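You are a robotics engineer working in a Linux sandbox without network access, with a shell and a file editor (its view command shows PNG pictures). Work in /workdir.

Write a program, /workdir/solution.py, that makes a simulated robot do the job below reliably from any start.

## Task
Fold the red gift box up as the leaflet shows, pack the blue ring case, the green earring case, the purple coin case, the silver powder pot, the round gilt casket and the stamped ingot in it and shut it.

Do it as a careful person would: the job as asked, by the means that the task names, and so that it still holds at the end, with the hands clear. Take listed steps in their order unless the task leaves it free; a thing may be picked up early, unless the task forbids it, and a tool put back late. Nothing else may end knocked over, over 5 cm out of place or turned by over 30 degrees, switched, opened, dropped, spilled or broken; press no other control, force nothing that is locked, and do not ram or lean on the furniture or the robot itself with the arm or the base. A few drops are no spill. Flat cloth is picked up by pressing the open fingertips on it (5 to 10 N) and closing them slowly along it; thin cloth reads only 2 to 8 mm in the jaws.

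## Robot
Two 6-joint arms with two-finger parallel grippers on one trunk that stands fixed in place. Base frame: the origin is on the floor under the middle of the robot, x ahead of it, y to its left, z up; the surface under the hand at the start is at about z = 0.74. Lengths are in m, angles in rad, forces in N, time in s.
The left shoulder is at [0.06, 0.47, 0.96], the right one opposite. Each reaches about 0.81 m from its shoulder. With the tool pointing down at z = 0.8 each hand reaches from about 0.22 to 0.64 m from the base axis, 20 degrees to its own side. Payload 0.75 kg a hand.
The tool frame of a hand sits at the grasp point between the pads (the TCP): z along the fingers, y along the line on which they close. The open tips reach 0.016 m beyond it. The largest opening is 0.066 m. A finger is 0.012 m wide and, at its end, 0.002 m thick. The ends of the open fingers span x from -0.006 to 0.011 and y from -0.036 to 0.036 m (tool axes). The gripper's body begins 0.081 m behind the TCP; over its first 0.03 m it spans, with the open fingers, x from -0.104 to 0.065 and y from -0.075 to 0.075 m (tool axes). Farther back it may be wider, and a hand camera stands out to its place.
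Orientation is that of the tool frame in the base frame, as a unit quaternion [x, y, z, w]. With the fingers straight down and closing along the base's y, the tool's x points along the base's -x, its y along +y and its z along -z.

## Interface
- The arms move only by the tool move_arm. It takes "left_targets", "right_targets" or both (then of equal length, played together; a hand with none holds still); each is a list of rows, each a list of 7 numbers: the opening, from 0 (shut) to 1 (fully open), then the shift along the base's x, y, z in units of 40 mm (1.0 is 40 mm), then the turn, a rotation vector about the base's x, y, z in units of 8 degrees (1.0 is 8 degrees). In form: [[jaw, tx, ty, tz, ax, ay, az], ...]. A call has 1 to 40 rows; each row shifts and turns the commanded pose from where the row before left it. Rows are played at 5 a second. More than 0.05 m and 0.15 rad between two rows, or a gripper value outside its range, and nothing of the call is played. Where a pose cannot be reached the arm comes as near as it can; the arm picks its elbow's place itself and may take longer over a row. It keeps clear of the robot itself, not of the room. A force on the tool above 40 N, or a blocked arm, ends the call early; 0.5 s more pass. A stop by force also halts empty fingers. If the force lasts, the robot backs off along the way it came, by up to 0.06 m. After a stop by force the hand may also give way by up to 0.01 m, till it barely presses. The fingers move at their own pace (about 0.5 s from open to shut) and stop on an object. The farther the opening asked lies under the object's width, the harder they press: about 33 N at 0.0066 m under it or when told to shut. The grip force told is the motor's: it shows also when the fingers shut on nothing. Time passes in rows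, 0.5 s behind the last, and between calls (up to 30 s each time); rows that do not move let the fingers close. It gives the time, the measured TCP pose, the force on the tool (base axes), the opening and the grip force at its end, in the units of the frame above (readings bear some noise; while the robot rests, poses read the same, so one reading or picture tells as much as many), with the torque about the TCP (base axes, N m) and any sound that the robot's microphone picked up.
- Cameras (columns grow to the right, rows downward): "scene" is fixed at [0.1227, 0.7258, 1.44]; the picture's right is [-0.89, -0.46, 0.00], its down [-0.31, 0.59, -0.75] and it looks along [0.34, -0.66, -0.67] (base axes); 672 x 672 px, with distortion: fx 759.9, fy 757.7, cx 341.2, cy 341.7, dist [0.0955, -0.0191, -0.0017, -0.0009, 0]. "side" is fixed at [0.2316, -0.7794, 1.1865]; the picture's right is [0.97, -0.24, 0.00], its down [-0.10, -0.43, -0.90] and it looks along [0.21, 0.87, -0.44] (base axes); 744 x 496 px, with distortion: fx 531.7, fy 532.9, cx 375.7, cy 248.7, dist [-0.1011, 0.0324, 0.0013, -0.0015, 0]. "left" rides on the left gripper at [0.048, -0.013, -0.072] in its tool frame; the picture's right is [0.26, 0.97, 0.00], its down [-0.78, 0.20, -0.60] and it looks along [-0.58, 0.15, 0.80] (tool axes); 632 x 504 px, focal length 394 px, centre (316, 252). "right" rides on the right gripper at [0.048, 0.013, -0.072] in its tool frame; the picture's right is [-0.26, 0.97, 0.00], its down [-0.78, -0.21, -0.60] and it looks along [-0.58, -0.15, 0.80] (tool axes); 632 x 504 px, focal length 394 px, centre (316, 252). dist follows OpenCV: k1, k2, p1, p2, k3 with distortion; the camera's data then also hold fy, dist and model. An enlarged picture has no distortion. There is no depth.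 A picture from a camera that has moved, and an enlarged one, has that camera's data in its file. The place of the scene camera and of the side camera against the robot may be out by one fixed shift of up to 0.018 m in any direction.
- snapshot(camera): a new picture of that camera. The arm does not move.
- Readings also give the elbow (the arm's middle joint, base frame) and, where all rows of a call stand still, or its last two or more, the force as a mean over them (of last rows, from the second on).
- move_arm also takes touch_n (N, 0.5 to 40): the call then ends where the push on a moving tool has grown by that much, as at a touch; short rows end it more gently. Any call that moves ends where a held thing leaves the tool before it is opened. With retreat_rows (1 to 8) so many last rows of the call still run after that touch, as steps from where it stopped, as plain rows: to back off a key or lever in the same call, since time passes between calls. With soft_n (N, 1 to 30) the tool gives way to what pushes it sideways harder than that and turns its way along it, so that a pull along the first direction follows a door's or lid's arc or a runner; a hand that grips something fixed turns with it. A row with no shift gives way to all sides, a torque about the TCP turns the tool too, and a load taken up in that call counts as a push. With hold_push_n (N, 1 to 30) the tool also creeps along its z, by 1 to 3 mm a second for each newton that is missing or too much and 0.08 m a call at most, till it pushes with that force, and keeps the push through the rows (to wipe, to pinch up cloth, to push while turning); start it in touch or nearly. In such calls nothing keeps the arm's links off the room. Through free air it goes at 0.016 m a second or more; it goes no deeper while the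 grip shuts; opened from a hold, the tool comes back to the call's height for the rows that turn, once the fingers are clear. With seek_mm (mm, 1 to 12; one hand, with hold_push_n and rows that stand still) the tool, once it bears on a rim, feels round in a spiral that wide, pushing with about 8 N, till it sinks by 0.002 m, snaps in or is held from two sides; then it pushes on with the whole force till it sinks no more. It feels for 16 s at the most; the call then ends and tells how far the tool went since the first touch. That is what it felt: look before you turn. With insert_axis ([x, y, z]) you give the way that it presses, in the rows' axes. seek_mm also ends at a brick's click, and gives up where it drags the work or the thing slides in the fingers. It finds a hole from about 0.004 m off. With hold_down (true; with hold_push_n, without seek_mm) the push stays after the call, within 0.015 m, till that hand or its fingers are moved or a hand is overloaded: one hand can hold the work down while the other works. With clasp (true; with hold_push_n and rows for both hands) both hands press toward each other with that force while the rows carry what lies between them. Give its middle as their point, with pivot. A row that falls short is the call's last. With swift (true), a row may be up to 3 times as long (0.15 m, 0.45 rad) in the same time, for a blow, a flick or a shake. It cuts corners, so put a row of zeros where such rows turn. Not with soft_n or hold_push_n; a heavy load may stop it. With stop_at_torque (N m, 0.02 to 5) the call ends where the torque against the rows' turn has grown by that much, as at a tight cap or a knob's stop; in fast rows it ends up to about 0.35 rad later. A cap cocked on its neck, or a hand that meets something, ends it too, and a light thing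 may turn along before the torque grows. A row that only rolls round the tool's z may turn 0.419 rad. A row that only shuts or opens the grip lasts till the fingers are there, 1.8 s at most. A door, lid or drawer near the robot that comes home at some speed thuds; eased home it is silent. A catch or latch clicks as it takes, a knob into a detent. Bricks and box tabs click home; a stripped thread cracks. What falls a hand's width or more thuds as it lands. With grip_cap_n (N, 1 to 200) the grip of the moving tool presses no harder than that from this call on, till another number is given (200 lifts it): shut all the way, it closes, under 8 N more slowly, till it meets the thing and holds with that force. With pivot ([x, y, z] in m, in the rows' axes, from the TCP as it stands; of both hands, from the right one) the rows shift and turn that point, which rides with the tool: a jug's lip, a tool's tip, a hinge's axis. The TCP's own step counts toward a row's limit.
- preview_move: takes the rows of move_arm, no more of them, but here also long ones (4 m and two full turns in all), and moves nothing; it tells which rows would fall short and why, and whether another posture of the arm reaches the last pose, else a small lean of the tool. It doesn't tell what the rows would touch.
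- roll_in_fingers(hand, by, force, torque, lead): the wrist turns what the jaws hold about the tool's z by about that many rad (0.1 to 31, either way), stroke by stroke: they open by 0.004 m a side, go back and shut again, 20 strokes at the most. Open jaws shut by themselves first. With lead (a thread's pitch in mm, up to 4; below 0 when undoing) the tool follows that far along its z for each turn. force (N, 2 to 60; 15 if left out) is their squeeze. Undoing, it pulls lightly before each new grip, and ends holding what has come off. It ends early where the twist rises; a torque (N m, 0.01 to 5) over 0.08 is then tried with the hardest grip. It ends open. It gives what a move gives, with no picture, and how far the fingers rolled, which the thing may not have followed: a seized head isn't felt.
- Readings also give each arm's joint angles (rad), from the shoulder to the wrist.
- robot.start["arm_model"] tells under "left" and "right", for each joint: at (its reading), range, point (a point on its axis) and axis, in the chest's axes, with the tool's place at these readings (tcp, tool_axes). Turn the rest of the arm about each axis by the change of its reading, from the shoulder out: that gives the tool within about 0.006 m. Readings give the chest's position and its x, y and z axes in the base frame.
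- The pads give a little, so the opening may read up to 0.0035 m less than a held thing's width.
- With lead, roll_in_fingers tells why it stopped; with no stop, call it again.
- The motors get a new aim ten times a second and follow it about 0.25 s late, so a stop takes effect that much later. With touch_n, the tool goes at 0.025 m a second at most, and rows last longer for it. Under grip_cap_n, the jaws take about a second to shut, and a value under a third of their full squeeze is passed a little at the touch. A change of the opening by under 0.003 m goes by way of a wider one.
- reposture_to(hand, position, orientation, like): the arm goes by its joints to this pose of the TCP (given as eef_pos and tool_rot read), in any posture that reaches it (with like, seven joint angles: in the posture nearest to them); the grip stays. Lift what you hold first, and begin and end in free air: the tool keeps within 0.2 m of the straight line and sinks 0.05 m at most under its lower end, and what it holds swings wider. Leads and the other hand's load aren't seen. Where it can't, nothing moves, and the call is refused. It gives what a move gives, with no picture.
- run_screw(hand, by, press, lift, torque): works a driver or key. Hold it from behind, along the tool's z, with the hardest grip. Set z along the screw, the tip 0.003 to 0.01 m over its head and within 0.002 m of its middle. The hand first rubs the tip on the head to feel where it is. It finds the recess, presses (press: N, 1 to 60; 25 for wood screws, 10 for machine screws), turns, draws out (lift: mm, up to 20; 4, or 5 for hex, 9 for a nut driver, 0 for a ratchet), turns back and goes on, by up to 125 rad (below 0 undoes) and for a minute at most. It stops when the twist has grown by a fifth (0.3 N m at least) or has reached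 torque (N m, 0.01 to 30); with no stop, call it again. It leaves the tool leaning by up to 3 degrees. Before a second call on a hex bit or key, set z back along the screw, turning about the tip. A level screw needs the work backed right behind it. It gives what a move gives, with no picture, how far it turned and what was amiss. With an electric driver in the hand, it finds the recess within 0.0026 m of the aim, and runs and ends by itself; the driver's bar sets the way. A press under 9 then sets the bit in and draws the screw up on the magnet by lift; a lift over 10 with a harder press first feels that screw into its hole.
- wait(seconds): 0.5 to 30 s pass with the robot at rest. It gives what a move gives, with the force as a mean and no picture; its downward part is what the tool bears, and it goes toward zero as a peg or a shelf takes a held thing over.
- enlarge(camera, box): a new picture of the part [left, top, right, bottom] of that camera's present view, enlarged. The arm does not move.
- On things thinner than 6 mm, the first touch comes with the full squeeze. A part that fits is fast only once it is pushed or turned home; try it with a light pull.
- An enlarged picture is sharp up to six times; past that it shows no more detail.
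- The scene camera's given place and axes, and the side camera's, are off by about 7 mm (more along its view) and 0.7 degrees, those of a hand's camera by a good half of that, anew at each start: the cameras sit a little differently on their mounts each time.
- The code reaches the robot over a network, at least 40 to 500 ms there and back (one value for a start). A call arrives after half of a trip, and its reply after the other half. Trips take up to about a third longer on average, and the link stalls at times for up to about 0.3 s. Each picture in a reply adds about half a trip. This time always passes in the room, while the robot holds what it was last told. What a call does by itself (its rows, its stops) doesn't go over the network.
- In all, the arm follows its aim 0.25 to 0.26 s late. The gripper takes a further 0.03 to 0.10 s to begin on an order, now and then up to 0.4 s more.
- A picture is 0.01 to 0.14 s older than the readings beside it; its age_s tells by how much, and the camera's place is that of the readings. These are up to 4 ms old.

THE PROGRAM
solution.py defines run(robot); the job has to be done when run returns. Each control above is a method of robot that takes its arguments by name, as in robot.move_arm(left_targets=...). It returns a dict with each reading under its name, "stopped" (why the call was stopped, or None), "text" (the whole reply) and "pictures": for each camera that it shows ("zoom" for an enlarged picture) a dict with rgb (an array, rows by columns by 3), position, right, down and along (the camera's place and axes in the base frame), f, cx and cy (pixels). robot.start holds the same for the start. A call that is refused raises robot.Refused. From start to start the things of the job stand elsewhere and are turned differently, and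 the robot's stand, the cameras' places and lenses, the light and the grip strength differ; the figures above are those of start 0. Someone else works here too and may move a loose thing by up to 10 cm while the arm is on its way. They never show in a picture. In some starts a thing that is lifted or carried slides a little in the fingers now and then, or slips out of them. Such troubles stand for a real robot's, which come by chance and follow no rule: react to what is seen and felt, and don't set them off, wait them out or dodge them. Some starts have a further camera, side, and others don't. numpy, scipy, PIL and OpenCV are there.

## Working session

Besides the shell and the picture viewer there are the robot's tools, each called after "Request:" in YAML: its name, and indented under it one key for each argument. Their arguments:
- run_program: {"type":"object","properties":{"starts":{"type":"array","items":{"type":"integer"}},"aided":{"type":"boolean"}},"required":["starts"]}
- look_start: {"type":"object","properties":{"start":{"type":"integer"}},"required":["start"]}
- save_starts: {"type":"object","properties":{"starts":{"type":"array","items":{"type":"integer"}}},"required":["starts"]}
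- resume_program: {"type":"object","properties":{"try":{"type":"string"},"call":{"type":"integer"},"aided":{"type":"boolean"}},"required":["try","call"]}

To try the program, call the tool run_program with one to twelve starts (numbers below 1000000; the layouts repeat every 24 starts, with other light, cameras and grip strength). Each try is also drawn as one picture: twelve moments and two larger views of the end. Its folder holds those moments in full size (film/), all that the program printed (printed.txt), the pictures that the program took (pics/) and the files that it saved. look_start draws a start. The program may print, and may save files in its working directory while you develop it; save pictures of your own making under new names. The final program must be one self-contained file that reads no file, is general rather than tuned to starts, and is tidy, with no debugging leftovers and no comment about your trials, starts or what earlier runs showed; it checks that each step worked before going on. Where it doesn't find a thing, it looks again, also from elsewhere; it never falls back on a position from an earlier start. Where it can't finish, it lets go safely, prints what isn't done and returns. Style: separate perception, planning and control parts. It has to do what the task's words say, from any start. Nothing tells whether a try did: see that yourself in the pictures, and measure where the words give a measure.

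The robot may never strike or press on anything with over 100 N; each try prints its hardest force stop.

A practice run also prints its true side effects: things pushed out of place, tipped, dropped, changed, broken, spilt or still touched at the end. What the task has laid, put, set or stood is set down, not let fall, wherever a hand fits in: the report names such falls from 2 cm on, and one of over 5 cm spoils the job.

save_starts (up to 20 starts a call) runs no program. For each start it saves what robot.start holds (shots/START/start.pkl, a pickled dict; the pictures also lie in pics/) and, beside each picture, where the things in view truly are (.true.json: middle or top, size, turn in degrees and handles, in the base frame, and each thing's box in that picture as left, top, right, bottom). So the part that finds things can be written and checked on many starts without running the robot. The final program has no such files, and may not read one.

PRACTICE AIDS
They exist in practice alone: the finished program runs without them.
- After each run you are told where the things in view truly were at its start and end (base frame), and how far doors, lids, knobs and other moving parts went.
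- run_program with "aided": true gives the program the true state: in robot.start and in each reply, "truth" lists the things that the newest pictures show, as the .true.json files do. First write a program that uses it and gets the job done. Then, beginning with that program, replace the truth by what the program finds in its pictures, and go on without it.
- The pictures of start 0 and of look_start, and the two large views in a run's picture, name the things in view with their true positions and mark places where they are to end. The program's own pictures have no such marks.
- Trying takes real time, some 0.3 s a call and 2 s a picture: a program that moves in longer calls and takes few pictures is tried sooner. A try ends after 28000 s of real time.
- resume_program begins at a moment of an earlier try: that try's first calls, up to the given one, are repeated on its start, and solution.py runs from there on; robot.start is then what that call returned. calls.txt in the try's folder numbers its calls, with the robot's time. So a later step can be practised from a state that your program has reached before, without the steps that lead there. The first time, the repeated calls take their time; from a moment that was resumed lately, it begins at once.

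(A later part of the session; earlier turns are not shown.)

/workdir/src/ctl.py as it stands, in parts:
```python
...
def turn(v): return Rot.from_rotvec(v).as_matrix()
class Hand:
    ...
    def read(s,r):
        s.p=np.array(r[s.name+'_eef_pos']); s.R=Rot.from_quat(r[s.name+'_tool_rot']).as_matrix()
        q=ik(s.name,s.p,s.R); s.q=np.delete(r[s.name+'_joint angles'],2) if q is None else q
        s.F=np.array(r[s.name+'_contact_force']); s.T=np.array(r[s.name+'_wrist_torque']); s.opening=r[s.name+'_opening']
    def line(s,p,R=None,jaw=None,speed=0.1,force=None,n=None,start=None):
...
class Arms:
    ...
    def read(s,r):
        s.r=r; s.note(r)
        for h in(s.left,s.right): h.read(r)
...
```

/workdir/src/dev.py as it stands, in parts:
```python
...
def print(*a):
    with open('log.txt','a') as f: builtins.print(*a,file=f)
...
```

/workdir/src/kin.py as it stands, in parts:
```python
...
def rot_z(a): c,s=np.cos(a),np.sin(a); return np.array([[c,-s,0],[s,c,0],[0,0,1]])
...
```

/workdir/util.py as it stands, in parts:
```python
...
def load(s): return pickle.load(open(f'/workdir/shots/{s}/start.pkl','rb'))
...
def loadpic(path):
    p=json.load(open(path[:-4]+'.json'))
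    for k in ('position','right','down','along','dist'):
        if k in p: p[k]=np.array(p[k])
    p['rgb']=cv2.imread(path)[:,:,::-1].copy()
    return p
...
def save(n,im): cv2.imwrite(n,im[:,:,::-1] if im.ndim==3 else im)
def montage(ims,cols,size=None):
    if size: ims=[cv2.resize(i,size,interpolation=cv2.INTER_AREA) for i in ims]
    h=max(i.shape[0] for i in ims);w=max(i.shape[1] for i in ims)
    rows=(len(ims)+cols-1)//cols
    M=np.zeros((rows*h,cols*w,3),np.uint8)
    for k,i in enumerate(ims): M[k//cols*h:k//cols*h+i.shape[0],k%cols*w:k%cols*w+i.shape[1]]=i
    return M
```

View /workdir/runs/010_start10/pics/049_right.png

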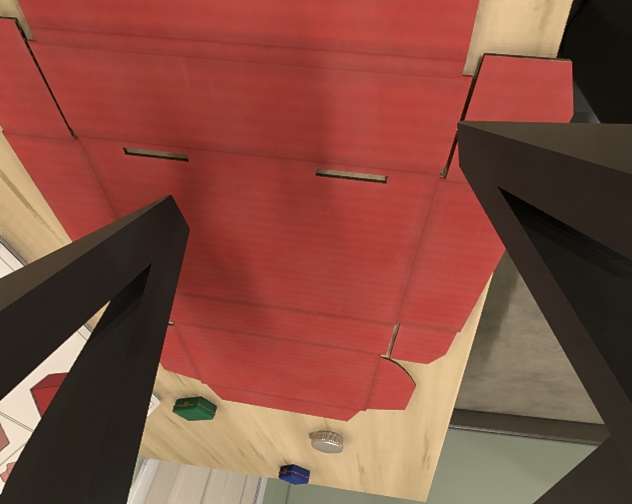

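```bash
cd /workdir; cat > src/card.py <<'EOF'
import cv2
TABLE=0.74
THICK=3.0
def _rect(x0,x1,y0,y1): return [(x0,y0),(x1,y0),(x1,y1),(x0,y1)]
def _mirror(poly,s): return [(s*x,y) for x,y in poly][::s]
def _panels():
    P={'base':(None,(0,0),(1,0),[_rect(-96.6,96.6,-61,69),_rect(-96.6,96.6,-69,-65),_rect(-96.6,-71.5,-65,-61),_rect(-35,35,-65,-61),_rect(71.5,96.6,-65,-61)]),
       'front':('base',(0,-69),(-1,0),[_rect(-96.6,96.6,-116,-69)]),
       'top':('front',(0,-116),(-1,0),[_rect(-93,93,-123,-116)]),
       'inner':('top',(0,-123),(-1,0),[[(-91,-169),(91,-169),(93,-123),(-93,-123)],_rect(37,70,-172,-169),_rect(-70,-37,-172,-169)]),
       'back':('base',(0,69),(1,0),[_rect(-96.6,96.6,69,116)]),
       'lid':('back',(0,116),(1,0),[_rect(-92,92,116,244)]),
       'flap':('lid',(0,244),(1,0),[[(-87,244),(87,244),(75,282.5),(-75,282.5)]])}
    for s,n in((1,'+'),(-1,'-')):
        P['side'+n]=('base',(s*96.6,0),(0,-s),[_mirror(_rect(96.6,143,-66,66),s)])
        P['fear'+n]=('side'+n,(0,-66),(-1,0),[_mirror([(100,-126),(131,-126),(141,-106),(141,-66),(100,-66)],s)])
        P['bear'+n]=('side'+n,(0,66),(1,0),[_mirror([(100,66),(141,66),(141,101),(131,120),(100,120)],s)])
        P['wing'+n]=('lid',(s*92,0),(0,-s),[_mirror([(92,123),(100,124),(110,131),(120,144),(130.5,166),(130.5,222.5),(92,238)],s)])
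    return P
PANELS=_panels()
def panel_poses(angles):
    """Rotation and shift (m) of every panel in the box frame, for hinge angles in degrees."""
    out={}
    for name,(parent,at,axis,_) in PANELS.items():
        if parent is None: out[name]=(np.eye(3),np.zeros(3)); continue
        R=turn(np.radians(angles.get(name,0.0))*np.array([*axis,0.0])); c=np.array([*at,THICK/2])/1000
        Rp,tp=out[parent]; out[name]=(Rp@R,tp+Rp@(c-R@c))
    return out
def _slabs():
    slabs=[]; marks=[]
    for k,(name,(_,_,_,polys)) in enumerate(PANELS.items()):
        for poly in polys:
            a=np.array(poly,float)/1000; b=np.roll(a,-1,0); t=(b-a)/np.linalg.norm(b-a,axis=1)[:,None]
            n=np.c_[t[:,1],-t[:,0],np.zeros(len(a))]
            slabs.append((k,np.vstack([[0,0,1],[0,0,-1],n]),np.r_[THICK/1000,0,np.sum(n[:,:2]*a,1)]))
            for p,q,tt,nn in zip(a,b,t,n):
                m=max(1,int(np.linalg.norm(q-p)/0.004))
                for u in(np.arange(m)+0.5)/m:
                    for z in(0,THICK/1000): marks.append([k,*(p+(q-p)*u),z,*tt,0,*nn])
    return slabs,np.array(marks)
SLABS,MARKS=_slabs()
NAMES=list(PANELS)
def cast(poses,eye,rays):
    """For rays in the box frame: range, panel index (-1 for none) and whether a printed face is hit."""
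    best=np.full(len(rays),np.inf); who=np.full(len(rays),-1); face=np.zeros(len(rays),bool)
    for k,n,d in SLABS:
        R,t=poses[NAMES[k]]; N=n@R.T; gap=d+N@t-N@eye; den=rays@N.T
        den[np.abs(den)<1e-12]=1e-12
        hit=gap/den; ins=np.where(den<0,hit,-np.inf); enter=ins.max(1); leave=np.where(den>0,hit,np.inf).min(1)
        ok=(enter<leave)&(enter>0)&(enter<best)
        best[ok]=enter[ok]; who[ok]=k; face[ok]=ins[ok].argmax(1)<2
    return best,who,face
class View:
    """One picture with its lens and its camera's pose (columns of R: right, down, along)."""
    def __init__(s,pic):
        s.rgb=np.asarray(pic['rgb']); s.f=np.array([pic['f'],pic.get('fy') or pic['f']],float); s.c=np.array([pic['cx'],pic['cy']])-0.5
        s.p=np.array(pic['position'],float); s.R=Rot.from_matrix(np.stack([pic['right'],pic['down'],pic['along']],1)).as_matrix()
        if pic.get('dist') is not None:
            K=np.array([[s.f[0],0,s.c[0]],[0,s.f[1],s.c[1]],[0,0,1]]); s.rgb=cv2.undistort(s.rgb,K,np.asarray(pic['dist'],float))
        im=cv2.GaussianBlur(s.rgb.astype(np.float32),(0,0),0.6); r,g,b=im[...,0],im[...,1],im[...,2]
        s.redness=r-1.25*np.maximum(g,b); s.red=(s.redness>0.14*r)&(r>35)&(g<1.45*b+12)
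        dark=(im.max(2)<105)&(r<1.35*g+4)
        s.blind=cv2.dilate(cv2.morphologyEx(dark.astype(np.uint8),cv2.MORPH_OPEN,np.ones((9,9),np.uint8)),np.ones((9,9),np.uint8))>0
    def pixels(s,P,pose=None):
        R,p=pose or(s.R,s.p); d=(np.asarray(P)-p)@R
        return d[...,:2]/np.maximum(d[...,2:],1e-3)*s.f+s.c
    def rays(s,uv,pose=None):
        R,p=pose or(s.R,s.p); d=np.concatenate([(uv-s.c)/s.f,np.ones(uv.shape[:-1]+(1,))],-1)@R.T
        return d/np.linalg.norm(d,axis=-1,keepdims=True)
    def sample(s,im,uv):
        uv=uv.astype(np.float32); return cv2.remap(im.astype(np.float32),uv[...,0],uv[...,1],cv2.INTER_LINEAR,borderMode=cv2.BORDER_REPLICATE)
    def inside(s,uv,m=3):
        h,w=s.red.shape; return(uv[...,0]>m)&(uv[...,1]>m)&(uv[...,0]<w-1-m)&(uv[...,1]<h-1-m)
def place_marks(poses,idx,what=slice(1,4)):
    R=np.array([poses[n][0] for n in NAMES]); t=np.array([poses[n][1] for n in NAMES]); k=MARKS[idx,0].astype(int)
    P=np.einsum('nij,nj->ni',R[k],MARKS[idx,what])
    return P+t[k] if what.start==1 else P
def outline(view,pose,poses):
    """The marks that show as a border of red in this view, with their pixels and outward normals."""
    idx=np.arange(len(MARKS)); P=place_marks(poses,idx); uv=view.pixels(P,pose)
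    keep=view.inside(uv)&((P-pose[1])@pose[0][:,2]>0.02); idx,P,uv=idx[keep],P[keep],uv[keep]
    t=view.pixels(P+1e-4*place_marks(poses,idx,slice(4,7)),pose)-uv; n=np.c_[t[:,1],-t[:,0]]/(np.linalg.norm(t,axis=1)[:,None]+1e-12)
    o=view.pixels(P+1e-4*place_marks(poses,idx,slice(7,10)),pose)-uv; n*=np.sign(np.sum(o*n,1))[:,None]
    r_in,who,face_in=cast(poses,pose[1],view.rays(uv-0.4*n,pose)); _,_,face_out=cast(poses,pose[1],view.rays(uv+0.4*n,pose)); _,_,face_far=cast(poses,pose[1],view.rays(uv+1.5*n,pose))
    _,_,face_deep=cast(poses,pose[1],view.rays(uv-2*n,pose))
    keep=face_in&face_deep&~face_out&~face_far&(who==MARKS[idx,0])&(np.abs(r_in-np.linalg.norm(P-pose[1],axis=1))<0.003)
    return idx[keep],uv[keep],n[keep]
def find_edges(view,uv,n,reach):
    """Offset along n to the nearest strong fall of redness, and whether one was found."""
    steps=np.arange(-reach-2,reach+2.01,0.5); line=uv[:,None]+steps[None,:,None]*n[:,None]
    red=view.sample(view.redness,line); fall=red[:,:-4]-red[:,4:]; at=steps[2:-2]
    mask=view.sample(view.red,line); ok=(mask[:,:-4]>0.5)&~(view.sample(view.blind,line)[:,2:-2]>0)&view.inside(line[:,2:-2])
    fall=np.where(ok,fall/np.maximum(red[:,:-4],25),0); peak=(fall>=np.roll(fall,1,1))&(fall>np.roll(fall,-1,1))&(fall>0.4); peak[:,[0,-1]]=False
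    raw=red[:,:-4]-red[:,4:]; peak=ok&(raw>=np.roll(raw,1,1))&(raw>np.roll(raw,-1,1))&(fall>0.4)&(raw>10); peak[:,[0,-1]]=False
    j=np.where(peak,np.abs(at),1e3).argmin(1).clip(1,len(at)-2); i=np.arange(len(uv)); a,b,c=raw[i,j-1],raw[i,j],raw[i,j+1]
    return at[j]+0.25*np.clip((a-c)/np.minimum(a-2*b+c,-1e-6),-1,1),peak.any(1)
def fit_edges(views,model,x,sigma,reaches=(14,9,6,4,3,2),mean=None):
    """Fits x so that model(x) -> (camera poses in the box frame, hinge angles) puts the outline on the pictures."""
    x=np.array(x,float); mean=x.copy() if mean is None else mean; sigma=np.asarray(sigma,float)
    for reach in reaches:
        cams,angles=model(x); poses=panel_poses(angles); data=[]; total=0
        for v,cam in zip(views,cams):
            idx,uv,n=outline(v,cam,poses)
            if len(idx)==0: data.append((idx,uv,n)); continue
            off,ok=find_edges(v,uv,n,reach); data.append((idx[ok],uv[ok]+off[ok,None]*n[ok],n[ok])); total+=np.sum(v.sample(v.blind,uv[None])==0)
        def misfit(x):
            cams,angles=model(x); poses=panel_poses(angles)
            return np.concatenate([np.sum((v.pixels(place_marks(poses,idx),cam)-uv)*n,1) for v,cam,(idx,uv,n) in zip(views,cams,data)])
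        r=misfit(x); J=np.stack([(misfit(x+np.eye(len(x))[i]*sigma[i]*1e-3)-r)*1e3 for i in range(len(x))],1); dx=np.zeros(len(x))
        for _ in range(6):
            e=r+J@dx; w=1/(1+(e/(0.3*reach))**2)**2/4
            H=J.T@(J*w[:,None])+np.eye(len(x)); dx=dx-np.linalg.solve(H,J.T@(w*e)+dx+(x-mean)/sigma)
        x=x+dx*sigma
    e=r+J@dx
    return x,dict(n=int(np.sum(np.abs(e)<1)),total=int(total),rms=float(np.sqrt(np.mean(np.minimum(e,2)**2))) if len(e) else 9,sd=np.sqrt(np.diag(np.linalg.inv(H)))*sigma,H=H/np.outer(sigma,sigma),data=data,e=e)
def render(view,pose,poses,step=4):
    h,w=view.red.shape; uv=np.stack(np.meshgrid(np.arange(0,w,step),np.arange(0,h,step)),-1).astype(float)
    return cast(poses,pose[1],view.rays(uv.reshape(-1,2),pose))[2].reshape(uv.shape[:2])
def coarse_turn(view,pose,poses,span=7.0):
    """The small turn of the camera (own axes) that lays the model's red best over the picture's."""
    step=4; seen=np.where(view.blind,0,np.where(view.red,1.0,-1.0))[::step,::step].astype(np.float32)
    h,w=seen.shape; m=24; K=np.array([[view.f[0]/step,0,view.c[0]/step],[0,view.f[1]/step,view.c[1]/step],[0,0,1]])
    uv=np.stack(np.meshgrid(np.arange(-m,w+m),np.arange(-m,h+m)),-1)*float(step)
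    model=cv2.GaussianBlur(cast(poses,pose[1],view.rays(uv.reshape(-1,2),pose))[2].reshape(uv.shape[:2]).astype(np.float32),(0,0),1.0)
    Km=K+[[0,0,m],[0,0,m],[0,0,0]]; Ki=np.linalg.inv(K)
    def score(v): return float(np.sum(seen*cv2.warpPerspective(model,Km@turn(np.radians(v))@Ki,(w,h),flags=cv2.INTER_LINEAR|cv2.WARP_INVERSE_MAP)))-0.3*float(v@v)
    best=np.zeros(3)
    for d in(span/2,span/4,span/8,span/16):
        for _ in range(2): best=max((best+d*(np.array(k)-1) for k in np.ndindex(3,3,3)),key=score)
    return np.radians(best)
EOF
cat > lib.py <<'EOF'
import os
for f in ('kin','ctl','card'): exec(open(f'/workdir/src/{f}.py').read())
from util import *
np.set_printoptions(precision=3,suppress=True,linewidth=200)
def overlay(v,cam,angles,k=1,info=None):
    im=cv2.resize(v.rgb,None,fx=k,fy=k,interpolation=cv2.INTER_CUBIC).copy()
    idx,uv,n=outline(v,cam,panel_poses(angles))
    for p in uv: cv2.circle(im,tuple(np.round(((p+0.5)*k-0.5)*16).astype(int).tolist()),16,(0,255,255),-1,cv2.LINE_AA,4)
    return im
EOF
cat > cal1.py <<'EOF'
from lib import *
import time
TR={10:(0.429,-0.106,-8.4),17:(0.425,-0.102,-8.5),15:(0.455,-0.056,7.2)}
out=[]
for s,(bx,by,yaw) in TR.items():
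    d=f'runs/010_start{s}'; sn=[json.loads(l) for l in open(d+'/snaps.jsonl')]
    fs=sorted(f for f in glob.glob(d+'/pics/*.png') if not os.path.basename(f).startswith('000'))
    RB=rot_z(np.radians(yaw)); tB=np.array([bx,by,0.74]); ims=[]
    for f,m in zip(fs,sn):
        t0=time.time()
        v=View(loadpic(f)); R0,p0=RB.T@v.R,RB.T@(v.p-tB)
        x=np.r_[coarse_turn(v,(R0,p0),panel_poses({})),0,0,0]
        model=lambda x:([(R0@turn(x[:3]),p0+x[3:])],{})
        x,info=fit_edges([v],model,x,[0.06]*3+[0.015]*3,reaches=(24,16,12,9,6,4,3,2,2),mean=np.zeros(6))
        cam=model(x)[0][0]; ims.append(overlay(v,cam,{}))
        print(s,os.path.basename(f),np.degrees(x[:3]).round(1),(x[3:]*1000).round(1),info['n'],info['total'],round(info['rms'],2),(info['sd'][3:]*1000).round(1),round(time.time()-t0,2))
        out.append(dict(s=s,f=f,m=m,R=RB@cam[0],p=RB@cam[1]+tB,R0=v.R,p0=v.p,info=info,x=x,cam=cam))
    save(f'tmp/cal{s}.png',montage(ims,6,(316,252)))
pickle.dump(out,open('tmp/cal.pkl','wb'))
EOF
python3 cal1.py
```

```text
10 005_left.png [1.3 0.2 0.6] [ 2.2 -3.   3.2] 145 205 0.28 [1.4 0.4 1.1] 1.14
10 007_left.png [ 0.5 -0.1  1.2] [1.9 3.3 2.6] 215 308 0.52 [0.5 0.8 1.2] 0.88
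10 010_left.png [-0.3  0.   1.2] [1.3 1.8 1.6] 174 256 0.59 [0.4 0.5 1.5] 0.82
10 012_left.png [-0.7  1.   0.4] [ 0.4 -0.8  2.7] 98 100 0.29 [2.2 5.2 5.6] 0.59
10 015_left.png [-0.5 -1.4  0.2] [-5.9  0.2  0.3] 131 150 0.63 [1.1 0.7 1.4] 0.68
10 017_left.png [-0.   0.2  1.3] [0.  1.9 1.3] 152 208 0.49 [0.8 0.9 0.8] 0.86
10 020_left.png [1.3 0.2 0.5] [ 1.3 -3.8  3.8] 195 302 0.48 [1.5 0.7 1. ] 0.93
10 022_left.png [0.2 0.2 1.2] [3.  0.2 1.9] 207 306 0.55 [0.4 0.4 1.2] 0.97
10 024_left.png [-0.1  0.3  1. ] [3.1 1.8 4.2] 141 167 0.59 [0.6 0.6 1. ] 0.92
10 027_left.png [1.2 0.8 0.2] [ 1.1 -2.1  3.2] 270 355 0.52 [1.1 0.5 0.5] 0.95
10 030_left.png [ 1.4 -0.4  0.3] [ 1.5 -3.9  3. ] 245 309 0.38 [0.8 0.3 0.6] 0.96
10 032_left.png [ 0.8 -1.   0.6] [ 1.  -4.6  3.6] 307 339 0.53 [0.7 0.2 0.5] 0.94
10 035_left.png [-0.9  0.1  0.6] [-1.2  1.4  2.9] 105 164 0.58 [0.4 1.  0.5] 0.74
10 037_left.png [0.1 1.2 0.7] [ 3.2 -1.6  4.9] 138 142 0.35 [2.5 3.5 2.3] 0.56
10 040_left.png [-0.7 -1.2  0. ] [-3.9  0.4  0.5] 142 152 0.57 [0.6 0.8 1.5] 0.72
10 042_left.png [-0.  -0.2  1.3] [2.8 0.7 3.6] 231 335 0.44 [0.4 0.4 0.5] 0.98
10 046_right.png [ 0.6 -0.  -2. ] [-5.5 10.9 -3.9] 176 196 0.54 [0.8 0.4 0.6] 1.7
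10 049_right.png [ 0.2 -0.1 -1.9] [-1.2 10.4 -4.2] 259 312 0.53 [0.6 0.3 0.6] 1.04
10 051_right.png [-0.1 -0.1 -1.9] [-1.4 11.5 -6. ] 196 232 0.59 [0.5 0.4 1.4] 0.82
10 054_right.png [-0.2  1.1 -0.6] [ 2.4 -1.1 -6. ] 183 233 0.49 [0.4 0.7 0.8] 0.82
10 056_right.png [-0.5  0.6 -1.4] [ 2.8  4.8 -6.1] 112 169 0.74 [0.4 0.7 0.4] 0.74
10 059_right.png [-0.   0.7 -1.2] [ 4.   1.1 -4.9] 71 108 0.5 [1.4 1.2 1.9] 0.61
10 061_right.png [ 0.2 -0.7 -1.8] [-0.1  8.6 -6.1] 311 360 0.5 [0.8 0.3 0.4] 0.98
10 064_right.png [ 0.  -0.2 -1.9] [ 1.1  8.  -5.2] 257 315 0.57 [0.5 0.3 0.5] 0.98
10 066_right.png [-0.6  0.7 -0.8] [ 3.7  0.9 -6. ] 112 159 0.89 [0.7 1.4 1.3] 0.93
10 069_right.png [-0.3  0.9 -0.8] [ 3.9  0.6 -4.5] 148 208 0.47 [1.  1.  1.3] 0.87
10 071_right.png [-0.3 -0.3 -1.5] [ 3.   7.2 -4.9] 345 387 0.67 [0.6 0.5 0.7] 1.05
10 074_right.png [ 0.4  1.1 -0.5] [ 2.3 -1.7 -4. ] 153 197 0.4 [1.1 1.1 1.3] 0.78
10 076_right.png [-0.5  0.2 -1.2] [ 4.2  4.3 -5.9] 67 97 0.58 [1.4 1.3 1.7] 0.75
10 079_right.png [ 1.8  0.5 -1.6] [-9.2  7.7 -2. ] 225 326 0.59 [0.5 0.3 0.7] 0.99
10 082_right.png [-0.3  0.8 -1. ] [ 3.9  1.4 -5.1] 142 191 0.4 [1.4 1.1 1.9] 0.76
10 084_right.png [-0.1  0.7 -1.6] [ 4.4  4.6 -6. ] 231 333 0.84 [0.3 0.4 0.5] 0.8
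17 005_left.png [-0.6  0.8 -8.4] [-6.6 12.1  0.5] 170 203 0.49 [1.  0.5 1.4] 0.91
17 007_left.png [-0.7  2.4 -8.3] [ 5.   1.  12.1] 267 383 0.57 [0.3 0.6 0.6] 1.04
17 010_left.png [ 3.8  2.9 -6.9] [ 2.8  1.3 12.4] 174 198 0.62 [0.9 0.9 1. ] 0.84
17 012_left.png [-3.4  1.7 -7.3] [-5.1 12.6  1.4] 212 291 0.45 [1.1 0.5 1.9] 0.93
17 015_left.png [-4.8  3.6 -4.1] [ 2.9 16.6  1.4] 64 105 0.37 [2.5 1.9 1.5] 0.7
17 018_left.png [ 2.5  6.  -3.9] [8.2 3.2 7.7] 141 148 0.5 [0.7 1.3 1.4] 0.66
17 020_left.png [ 4.2  3.5 -5.4] [ 5.7  3.7 15.6] 146 180 0.4 [1.7 1.6 1.6] 0.61
17 023_left.png [-2.5  6.2 -4.6] [ 5.7 18.9 -0.1] 252 335 0.38 [0.6 0.7 1.1] 0.83
17 025_left.png [ 4.1  2.9 -6.2] [-5.3 -0.7 11. ] 68 214 0.79 [0.9 0.4 1. ] 0.9
17 028_left.png [ 4.4  2.1 -6. ] [ 2.   1.3 14. ] 136 173 0.37 [0.5 0.9 0.5] 0.7
17 030_left.png [-0.4  0.5 -8.4] [-6.2  6.4  3.9] 259 362 0.45 [0.5 0.4 0.8] 0.99
17 033_left.png [ 3.3  5.7 -3.7] [ 7.8  0.1 10.6] 117 172 0.71 [0.6 0.8 0.8] 0.77
17 036_left.png [-3.5  1.3 -7.4] [-5.5 10.8  1. ] 167 218 0.37 [0.9 0.3 0.5] 0.96
17 038_left.png [-0.7  1.5 -8.5] [-5.8  9.3  2.5] 219 319 0.49 [0.4 0.3 0.6] 0.95
17 040_left.png [ 0.9  1.3 -8.3] [ 4.4  3.  14.4] 147 193 0.4 [1.7 1.4 1.1] 0.62
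17 043_left.png [ 0.5  0.4 -8.5] [-5.1  5.4  7.9] 217 327 0.51 [0.5 0.6 1.2] 0.87
17 047_right.png [ 1.7  1.2 -3. ] [ 2.8 -3.   1. ] 150 218 0.85 [1.1 1.1 1.9] 0.82
17 050_right.png [ 1.3  2.6 -1.8] [2.2 0.2 1.4] 228 277 0.75 [0.8 0.3 0.7] 0.79
17 052_right.png [ 1.7  1.  -3.2] [ 5.3 -4.1  3.5] 192 261 0.6 [0.4 0.5 0.7] 0.66
17 054_right.png [ 1.   0.9 -3.3] [ 5.9 -5.5 -0.2] 146 189 0.79 [0.4 0.9 1.1] 0.75
17 057_right.png [ 0.1  0.2 -3.4] [ 5.3 -3.4 -1.7] 125 167 0.76 [1.6 1.5 1.9] 0.79
17 060_right.png [ 1.   2.6 -1.6] [ 0.5 -0.3  2.1] 137 164 0.67 [1.  0.6 0.9] 0.65
17 063_right.png [ 1.7  1.5 -2.8] [ 4.1 -3.   0. ] 216 287 0.65 [0.5 0.6 0.6] 0.81
17 065_right.png [ 1.7  2.3 -1.9] [ 3.  -1.5  1.6] 173 212 0.67 [0.6 0.3 0.6] 0.71
17 068_right.png [ 1.7  1.5 -3. ] [ 6.5 -3.9  1. ] 98 175 0.77 [0.8 0.6 2.6] 0.98
17 070_right.png [ 1.   2.6 -1.6] [ 1.7 -0.3  1.7] 227 284 0.64 [0.9 0.3 0.4] 0.9
17 073_right.png [ 1.2  0.7 -3.3] [ 5.4 -4.4  2.3] 194 260 0.63 [0.9 1.2 1. ] 0.78
17 075_right.png [ 1.   0.4 -3.5] [ 5.1 -5.4  1.9] 138 171 0.47 [1.3 1.2 1.7] 0.78
17 077_right.png [ 1.7  1.4 -3. ] [ 5.2 -3.5  0.4] 150 194 0.67 [0.6 0.5 0.6] 0.84
17 080_right.png [-0.8  1.  -3.2] [ 3.2 -5.2 -1.7] 150 196 0.45 [1.3 1.3 1. ] 0.7
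17 082_right.png [ 1.3  2.7 -1.8] [ 2.7 -0.4  1.8] 319 375 0.62 [0.6 0.2 0.5] 1.02
17 085_right.png [ 1.8  2.2 -2.1] [ 3.1 -0.5  1.3] 250 285 0.54 [0.8 0.3 0.4] 0.96
15 005_left.png [-0.3 -0.1  2.4] [ 2.  -0.9  0.5] 28 41 0.19 [11.7  9.9  6. ] 0.58
15 008_left.png [ 0.5 -2.4  0.9] [-4.  -0.5 -1.4] 192 290 0.59 [0.7 0.3 0.5] 0.96
15 011_left.png [1.  0.4 2.7] [ 6.3 -2.7  1.9] 216 280 0.57 [0.5 0.6 1. ] 0.8
15 013_left.png [ 2.2 -1.   1.8] [ 0.7 -3.6  1.1] 247 309 0.42 [1.1 0.3 0.5] 0.88
15 016_left.png [-0.2 -2.2  1. ] [-2.8  0.8 -4.2] 163 244 0.51 [0.5 0.5 1.2] 0.84
15 019_left.png [-1.2 -0.7  1.9] [ 7.2  3.4 -0.2] 143 157 0.55 [0.8 1.  1.4] 0.72
15 022_left.png [ 2.2 -1.2  1.9] [ 1.7 -3.8  1.8] 265 375 0.53 [0.5 0.3 0.7] 0.91
15 024_left.png [0.7 0.3 2.7] [ 8.9 -1.4  3.1] 198 249 0.59 [0.5 0.9 0.8] 0.87
15 027_left.png [-0.3 -2.4  1. ] [-3.3 -1.7 -3.6] 158 227 0.58 [0.5 0.5 0.9] 0.9
15 029_left.png [ 2.2 -0.5  2.2] [ 4.8 -3.3  2.8] 230 277 0.42 [1.  0.6 0.7] 0.9
15 032_left.png [ 2.2 -0.7  2.3] [ 2.  -4.9  2.3] 209 278 0.58 [0.8 0.5 0.5] 0.9
15 034_left.png [ 1.7 -0.3  2.4] [ 2.1 -4.4  1.2] 137 211 0.56 [0.6 0.9 1.1] 0.91
15 036_left.png [ 2.2 -1.3  1.7] [ 1.7 -2.8  1.5] 153 221 0.4 [1.  0.5 1.2] 1.0
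15 039_left.png [ 2.4 -1.2  2.1] [ 1.7 -4.7  2.8] 184 276 0.58 [0.5 0.4 1.1] 0.88
15 041_left.png [ 2.2 -1.7  1.5] [-0.2 -4.8  1.3] 201 262 0.51 [1.  0.3 0.6] 0.95
15 043_left.png [ 2.1 -0.2  2.4] [ 2.6 -5.5  3.1] 139 148 0.32 [1.4 1.6 1.9] 0.79
15 047_right.png [ 1.4 -0.7  0.4] [-0.1 -2.1 -0.6] 154 232 0.84 [1.2 0.3 0.4] 0.99
15 050_right.png [1.3 0.2 1. ] [ 2.1  0.9 -1.1] 199 247 0.44 [1.1 0.5 1.2] 0.84
15 052_right.png [ 0.3 -0.5 -0. ] [-0.4 -0.7 -0.5] 224 315 0.48 [0.6 0.8 2.1] 0.96
15 055_right.png [2.1 0.1 1.1] [1.2 0.8 2.4] 179 242 0.5 [1.2 0.6 0.7] 0.83
15 058_right.png [0.1 0.2 0.8] [0.3 6.6 1.8] 148 168 0.37 [1.  1.4 1.5] 0.83
15 061_right.png [1.4 0.3 1. ] [ 1.  -1.4 -2.2] 247 337 0.67 [0.9 0.2 0.4] 0.95
15 063_right.png [ 1.5 -0.3  0.5] [ 0.3 -1.  -0.7] 361 405 0.47 [0.8 0.2 0.5] 1.03
15 066_right.png [ 0.1 -0.7  0. ] [-4.3  1.1 -0.3] 164 251 0.56 [0.3 0.7 0.5] 0.87
15 068_right.png [1.4 0.4 0.8] [ 1.2  0.7 -0.4] 151 199 0.62 [0.7 0.3 0.7] 0.79
15 071_right.png [ 0.7 -0.6 -0. ] [ 1.3 -0.9  0.3] 351 452 0.59 [0.5 0.4 0.7] 0.95
15 073_right.png [-1.5  0.1  0.7] [-5.1  4.7 -4.1] 141 194 0.66 [1.2 0.6 1. ] 0.75
15 076_right.png [1.5 0.  0.6] [ 0.1 -0.7 -1.9] 324 375 0.48 [0.6 0.3 0.3] 0.89
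15 078_right.png [0.4 0.3 1.8] [-2.1 -3.3  0.2] 33 49 0.9 [4.3 6.  7.3] 0.65
15 081_right.png [1.6 0.2 1. ] [ 0.9 -1.2 -1.9] 288 379 0.53 [1.  0.5 0.8] 0.99
15 083_right.png [0.9 0.  0.2] [ 0.  -0.9 -0.6] 286 377 0.59 [0.8 0.2 0.6] 0.96
15 085_right.png [ 0.5 -0.5  0.1] [-1.6  0.2 -0.3] 195 252 0.35 [0.9 0.4 0.9] 0.85
```

```bash
cd /workdir; cat > cal2.py <<'EOF'
from lib import *
out=pickle.load(open('tmp/cal.pkl','rb'))
# backproject edge points to the top plane and draw them over the model
S=5; W=int(320*S); H=int(480*S); im=np.full((H,W,3),255,np.uint8)
pts=[]
for o in out:
    if o['info']['n']<130: continue
    v=View(loadpic(o['f'])); cam=o['cam']
    idx,uv,n=outline(v,cam,panel_poses({})); off,ok=find_edges(v,uv,n,6); uv=(uv+off[:,None]*n)[ok]; idx=idx[ok]
    d=v.rays(uv,cam); t=(0.003-cam[1][2])/d[:,2]; P=(cam[1]+d*t[:,None])*1000
    keep=(t<0.33)&(d[:,2]<-0.6)
    pts+=[(i,*p[:2]) for i,p in zip(idx[keep],P[keep])]
pts=np.array(pts); print(len(pts))
for name,(_,_,_,polys) in PANELS.items():
    k=NAMES.index(name)
    for poly in polys:
        a=np.array(poly,float); b=np.roll(a,-1,0)
        for p,q in zip(a,b):
            L=np.linalg.norm(q-p); t=(q-p)/L; n=np.array([t[1],-t[0]])
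            M=MARKS[pts[:,0].astype(int)]; sel=(M[:,0]==k)&(np.abs((M[:,1:3]*1000-p)@n)<0.01)&(np.abs(M[:,4:6]@t-1)<1e-6)&((M[:,1:3]*1000-p)@t>0)&((M[:,1:3]*1000-p)@t<L)
            if sel.sum()<8: continue
            u=(pts[sel,1:]-p)@t/L; e=(pts[sel,1:]-p)@n
            print(name,p,q,sel.sum(),[round(float(np.median(e[(u>=i/3)&(u<=(i+1)/3)])),2) if np.any((u>=i/3)&(u<=(i+1)/3)) else None for i in range(3)])
EOF
python3 cal2.py
```

```text
7309
base [-96.6 -61. ] [ 96.6 -61. ] 537 [-0.05, None, -0.08]
base [-96.6  69. ] [-96.6 -61. ] 19 [0.91, None, None]
base [ 96.6 -65. ] [-96.6 -65. ] 522 [-0.13, None, -0.15]
base [-71.5 -65. ] [-71.5 -61. ] 34 [None, 0.02, None]
base [ 35. -65.] [ 35. -61.] 32 [-1.76, -0.27, None]
base [-35. -61.] [-35. -65.] 31 [None, 0.01, None]
base [ 71.5 -61. ] [ 71.5 -65. ] 24 [None, 0.42, None]
front [ -96.6 -116. ] [  96.6 -116. ] 20 [1.73, None, 1.64]
front [  96.6 -116. ] [ 96.6 -69. ] 72 [0.8, 0.84, 0.28]
front [-96.6 -69. ] [ -96.6 -116. ] 202 [1.34, 1.59, 1.56]
top [  93. -123.] [  93. -116.] 13 [None, 0.15, 4.17]
top [ -93. -116.] [ -93. -123.] 16 [None, 0.86, None]
inner [ -91. -169.] [  91. -169.] 327 [-0.04, -0.04, -0.02]
inner [  91. -169.] [  93. -123.] 135 [-0.28, -0.02, 0.15]
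inner [ -93. -123.] [ -91. -169.] 130 [0.68, 0.31, 0.0]
inner [  37. -172.] [  70. -172.] 81 [-0.1, -0.05, -0.1]
inner [  70. -172.] [  70. -169.] 10 [None, -0.59, None]
inner [  37. -169.] [  37. -172.] 10 [None, 0.4, None]
inner [ -70. -172.] [ -37. -172.] 94 [-0.07, -0.04, -0.05]
inner [ -37. -172.] [ -37. -169.] 13 [1.63, 0.34, None]
inner [ -70. -169.] [ -70. -172.] 10 [None, -0.39, None]
back [96.6 69. ] [ 96.6 116. ] 191 [-0.25, -0.16, -0.31]
back [ 96.6 116. ] [-96.6 116. ] 46 [1.12, None, 0.94]
back [-96.6 116. ] [-96.6  69. ] 307 [-0.08, -0.11, -0.04]
lid [ 92. 116.] [ 92. 244.] 52 [0.37, None, 0.33]
lid [ 92. 244.] [-92. 244.] 24 [0.88, None, 0.94]
lid [-92. 244.] [-92. 116.] 78 [0.77, None, 1.02]
flap [ 87. 244.] [ 75.  282.5] 99 [-0.07, 0.05, 0.13]
flap [ 75.  282.5] [-75.  282.5] 477 [-0.0, 0.0, 0.03]
flap [-75.  282.5] [-87. 244.] 111 [0.07, 0.03, 0.08]
side+ [ 96.6 -66. ] [143. -66.] 9 [1.35, None, 1.09]
side+ [143. -66.] [143.  66.] 176 [-0.03, 0.04, 0.03]
side+ [143.  66.] [96.6 66. ] 8 [None, None, 1.24]
fear+ [ 100. -126.] [ 131. -126.] 72 [0.32, 0.12, -0.06]
fear+ [ 131. -126.] [ 141. -106.] 32 [0.08, 0.08, 0.08]
fear+ [ 141. -106.] [141. -66.] 71 [0.1, 0.1, -0.01]
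fear+ [100. -66.] [ 100. -126.] 112 [0.63, 0.53, 0.33]
bear+ [141.  66.] [141. 101.] 61 [0.11, 0.21, 0.22]
bear+ [141. 101.] [131. 120.] 38 [-0.18, -0.15, 0.04]
bear+ [131. 120.] [100. 120.] 61 [0.03, 0.05, 0.02]
bear+ [100. 120.] [100.  66.] 217 [0.29, 0.21, 0.28]
wing+ [ 92. 123.] [100. 124.] 35 [0.43, None, 0.18]
wing+ [100. 124.] [110. 131.] 34 [-0.01, 0.06, -0.18]
wing+ [110. 131.] [120. 144.] 38 [-0.46, -0.13, -0.47]
wing+ [120. 144.] [130.5 166. ] 62 [-0.23, 0.25, 0.42]
wing+ [130.5 166. ] [130.5 222.5] 125 [0.04, 0.05, 0.01]
wing+ [130.5 222.5] [ 92. 238.] 94 [-0.39, -0.35, -0.41]
side- [-96.6  66. ] [-143.   66.] 22 [0.2, None, None]
side- [-143.   66.] [-143.  -66.] 441 [0.01, 0.01, -0.01]
side- [-143.  -66.] [-96.6 -66. ] 20 [None, None, 1.26]
fear- [-141.  -66.] [-141. -106.] 66 [0.06, 0.05, 0.07]
fear- [-141. -106.] [-131. -126.] 25 [0.21, 0.26, 0.24]
fear- [-131. -126.] [-100. -126.] 76 [0.04, 0.02, 0.07]
fear- [-100. -126.] [-100.  -66.] 260 [0.11, 0.02, 0.06]
bear- [-100.  120.] [-131.  120.] 147 [0.07, 0.05, 0.01]
bear- [-131.  120.] [-141.  101.] 75 [0.11, -0.0, -0.16]
bear- [-141.  101.] [-141.   66.] 144 [0.11, 0.15, 0.15]
bear- [-100.   66.] [-100.  120.] 351 [0.46, 0.5, 0.53]
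wing- [-92. 238.] [-130.5  222.5] 150 [-0.13, -0.1, -0.05]
wing- [-130.5  222.5] [-130.5  166. ] 240 [-0.01, 0.04, 0.05]
wing- [-130.5  166. ] [-120.  144.] 113 [0.33, 0.18, -0.2]
wing- [-120.  144.] [-110.  131.] 92 [-0.53, -0.23, -0.5]
wing- [-110.  131.] [-100.  124.] 67 [-0.34, -0.05, -0.08]
wing- [-100.  124.] [-92. 123.] 48 [0.1, None, 0.53]
```

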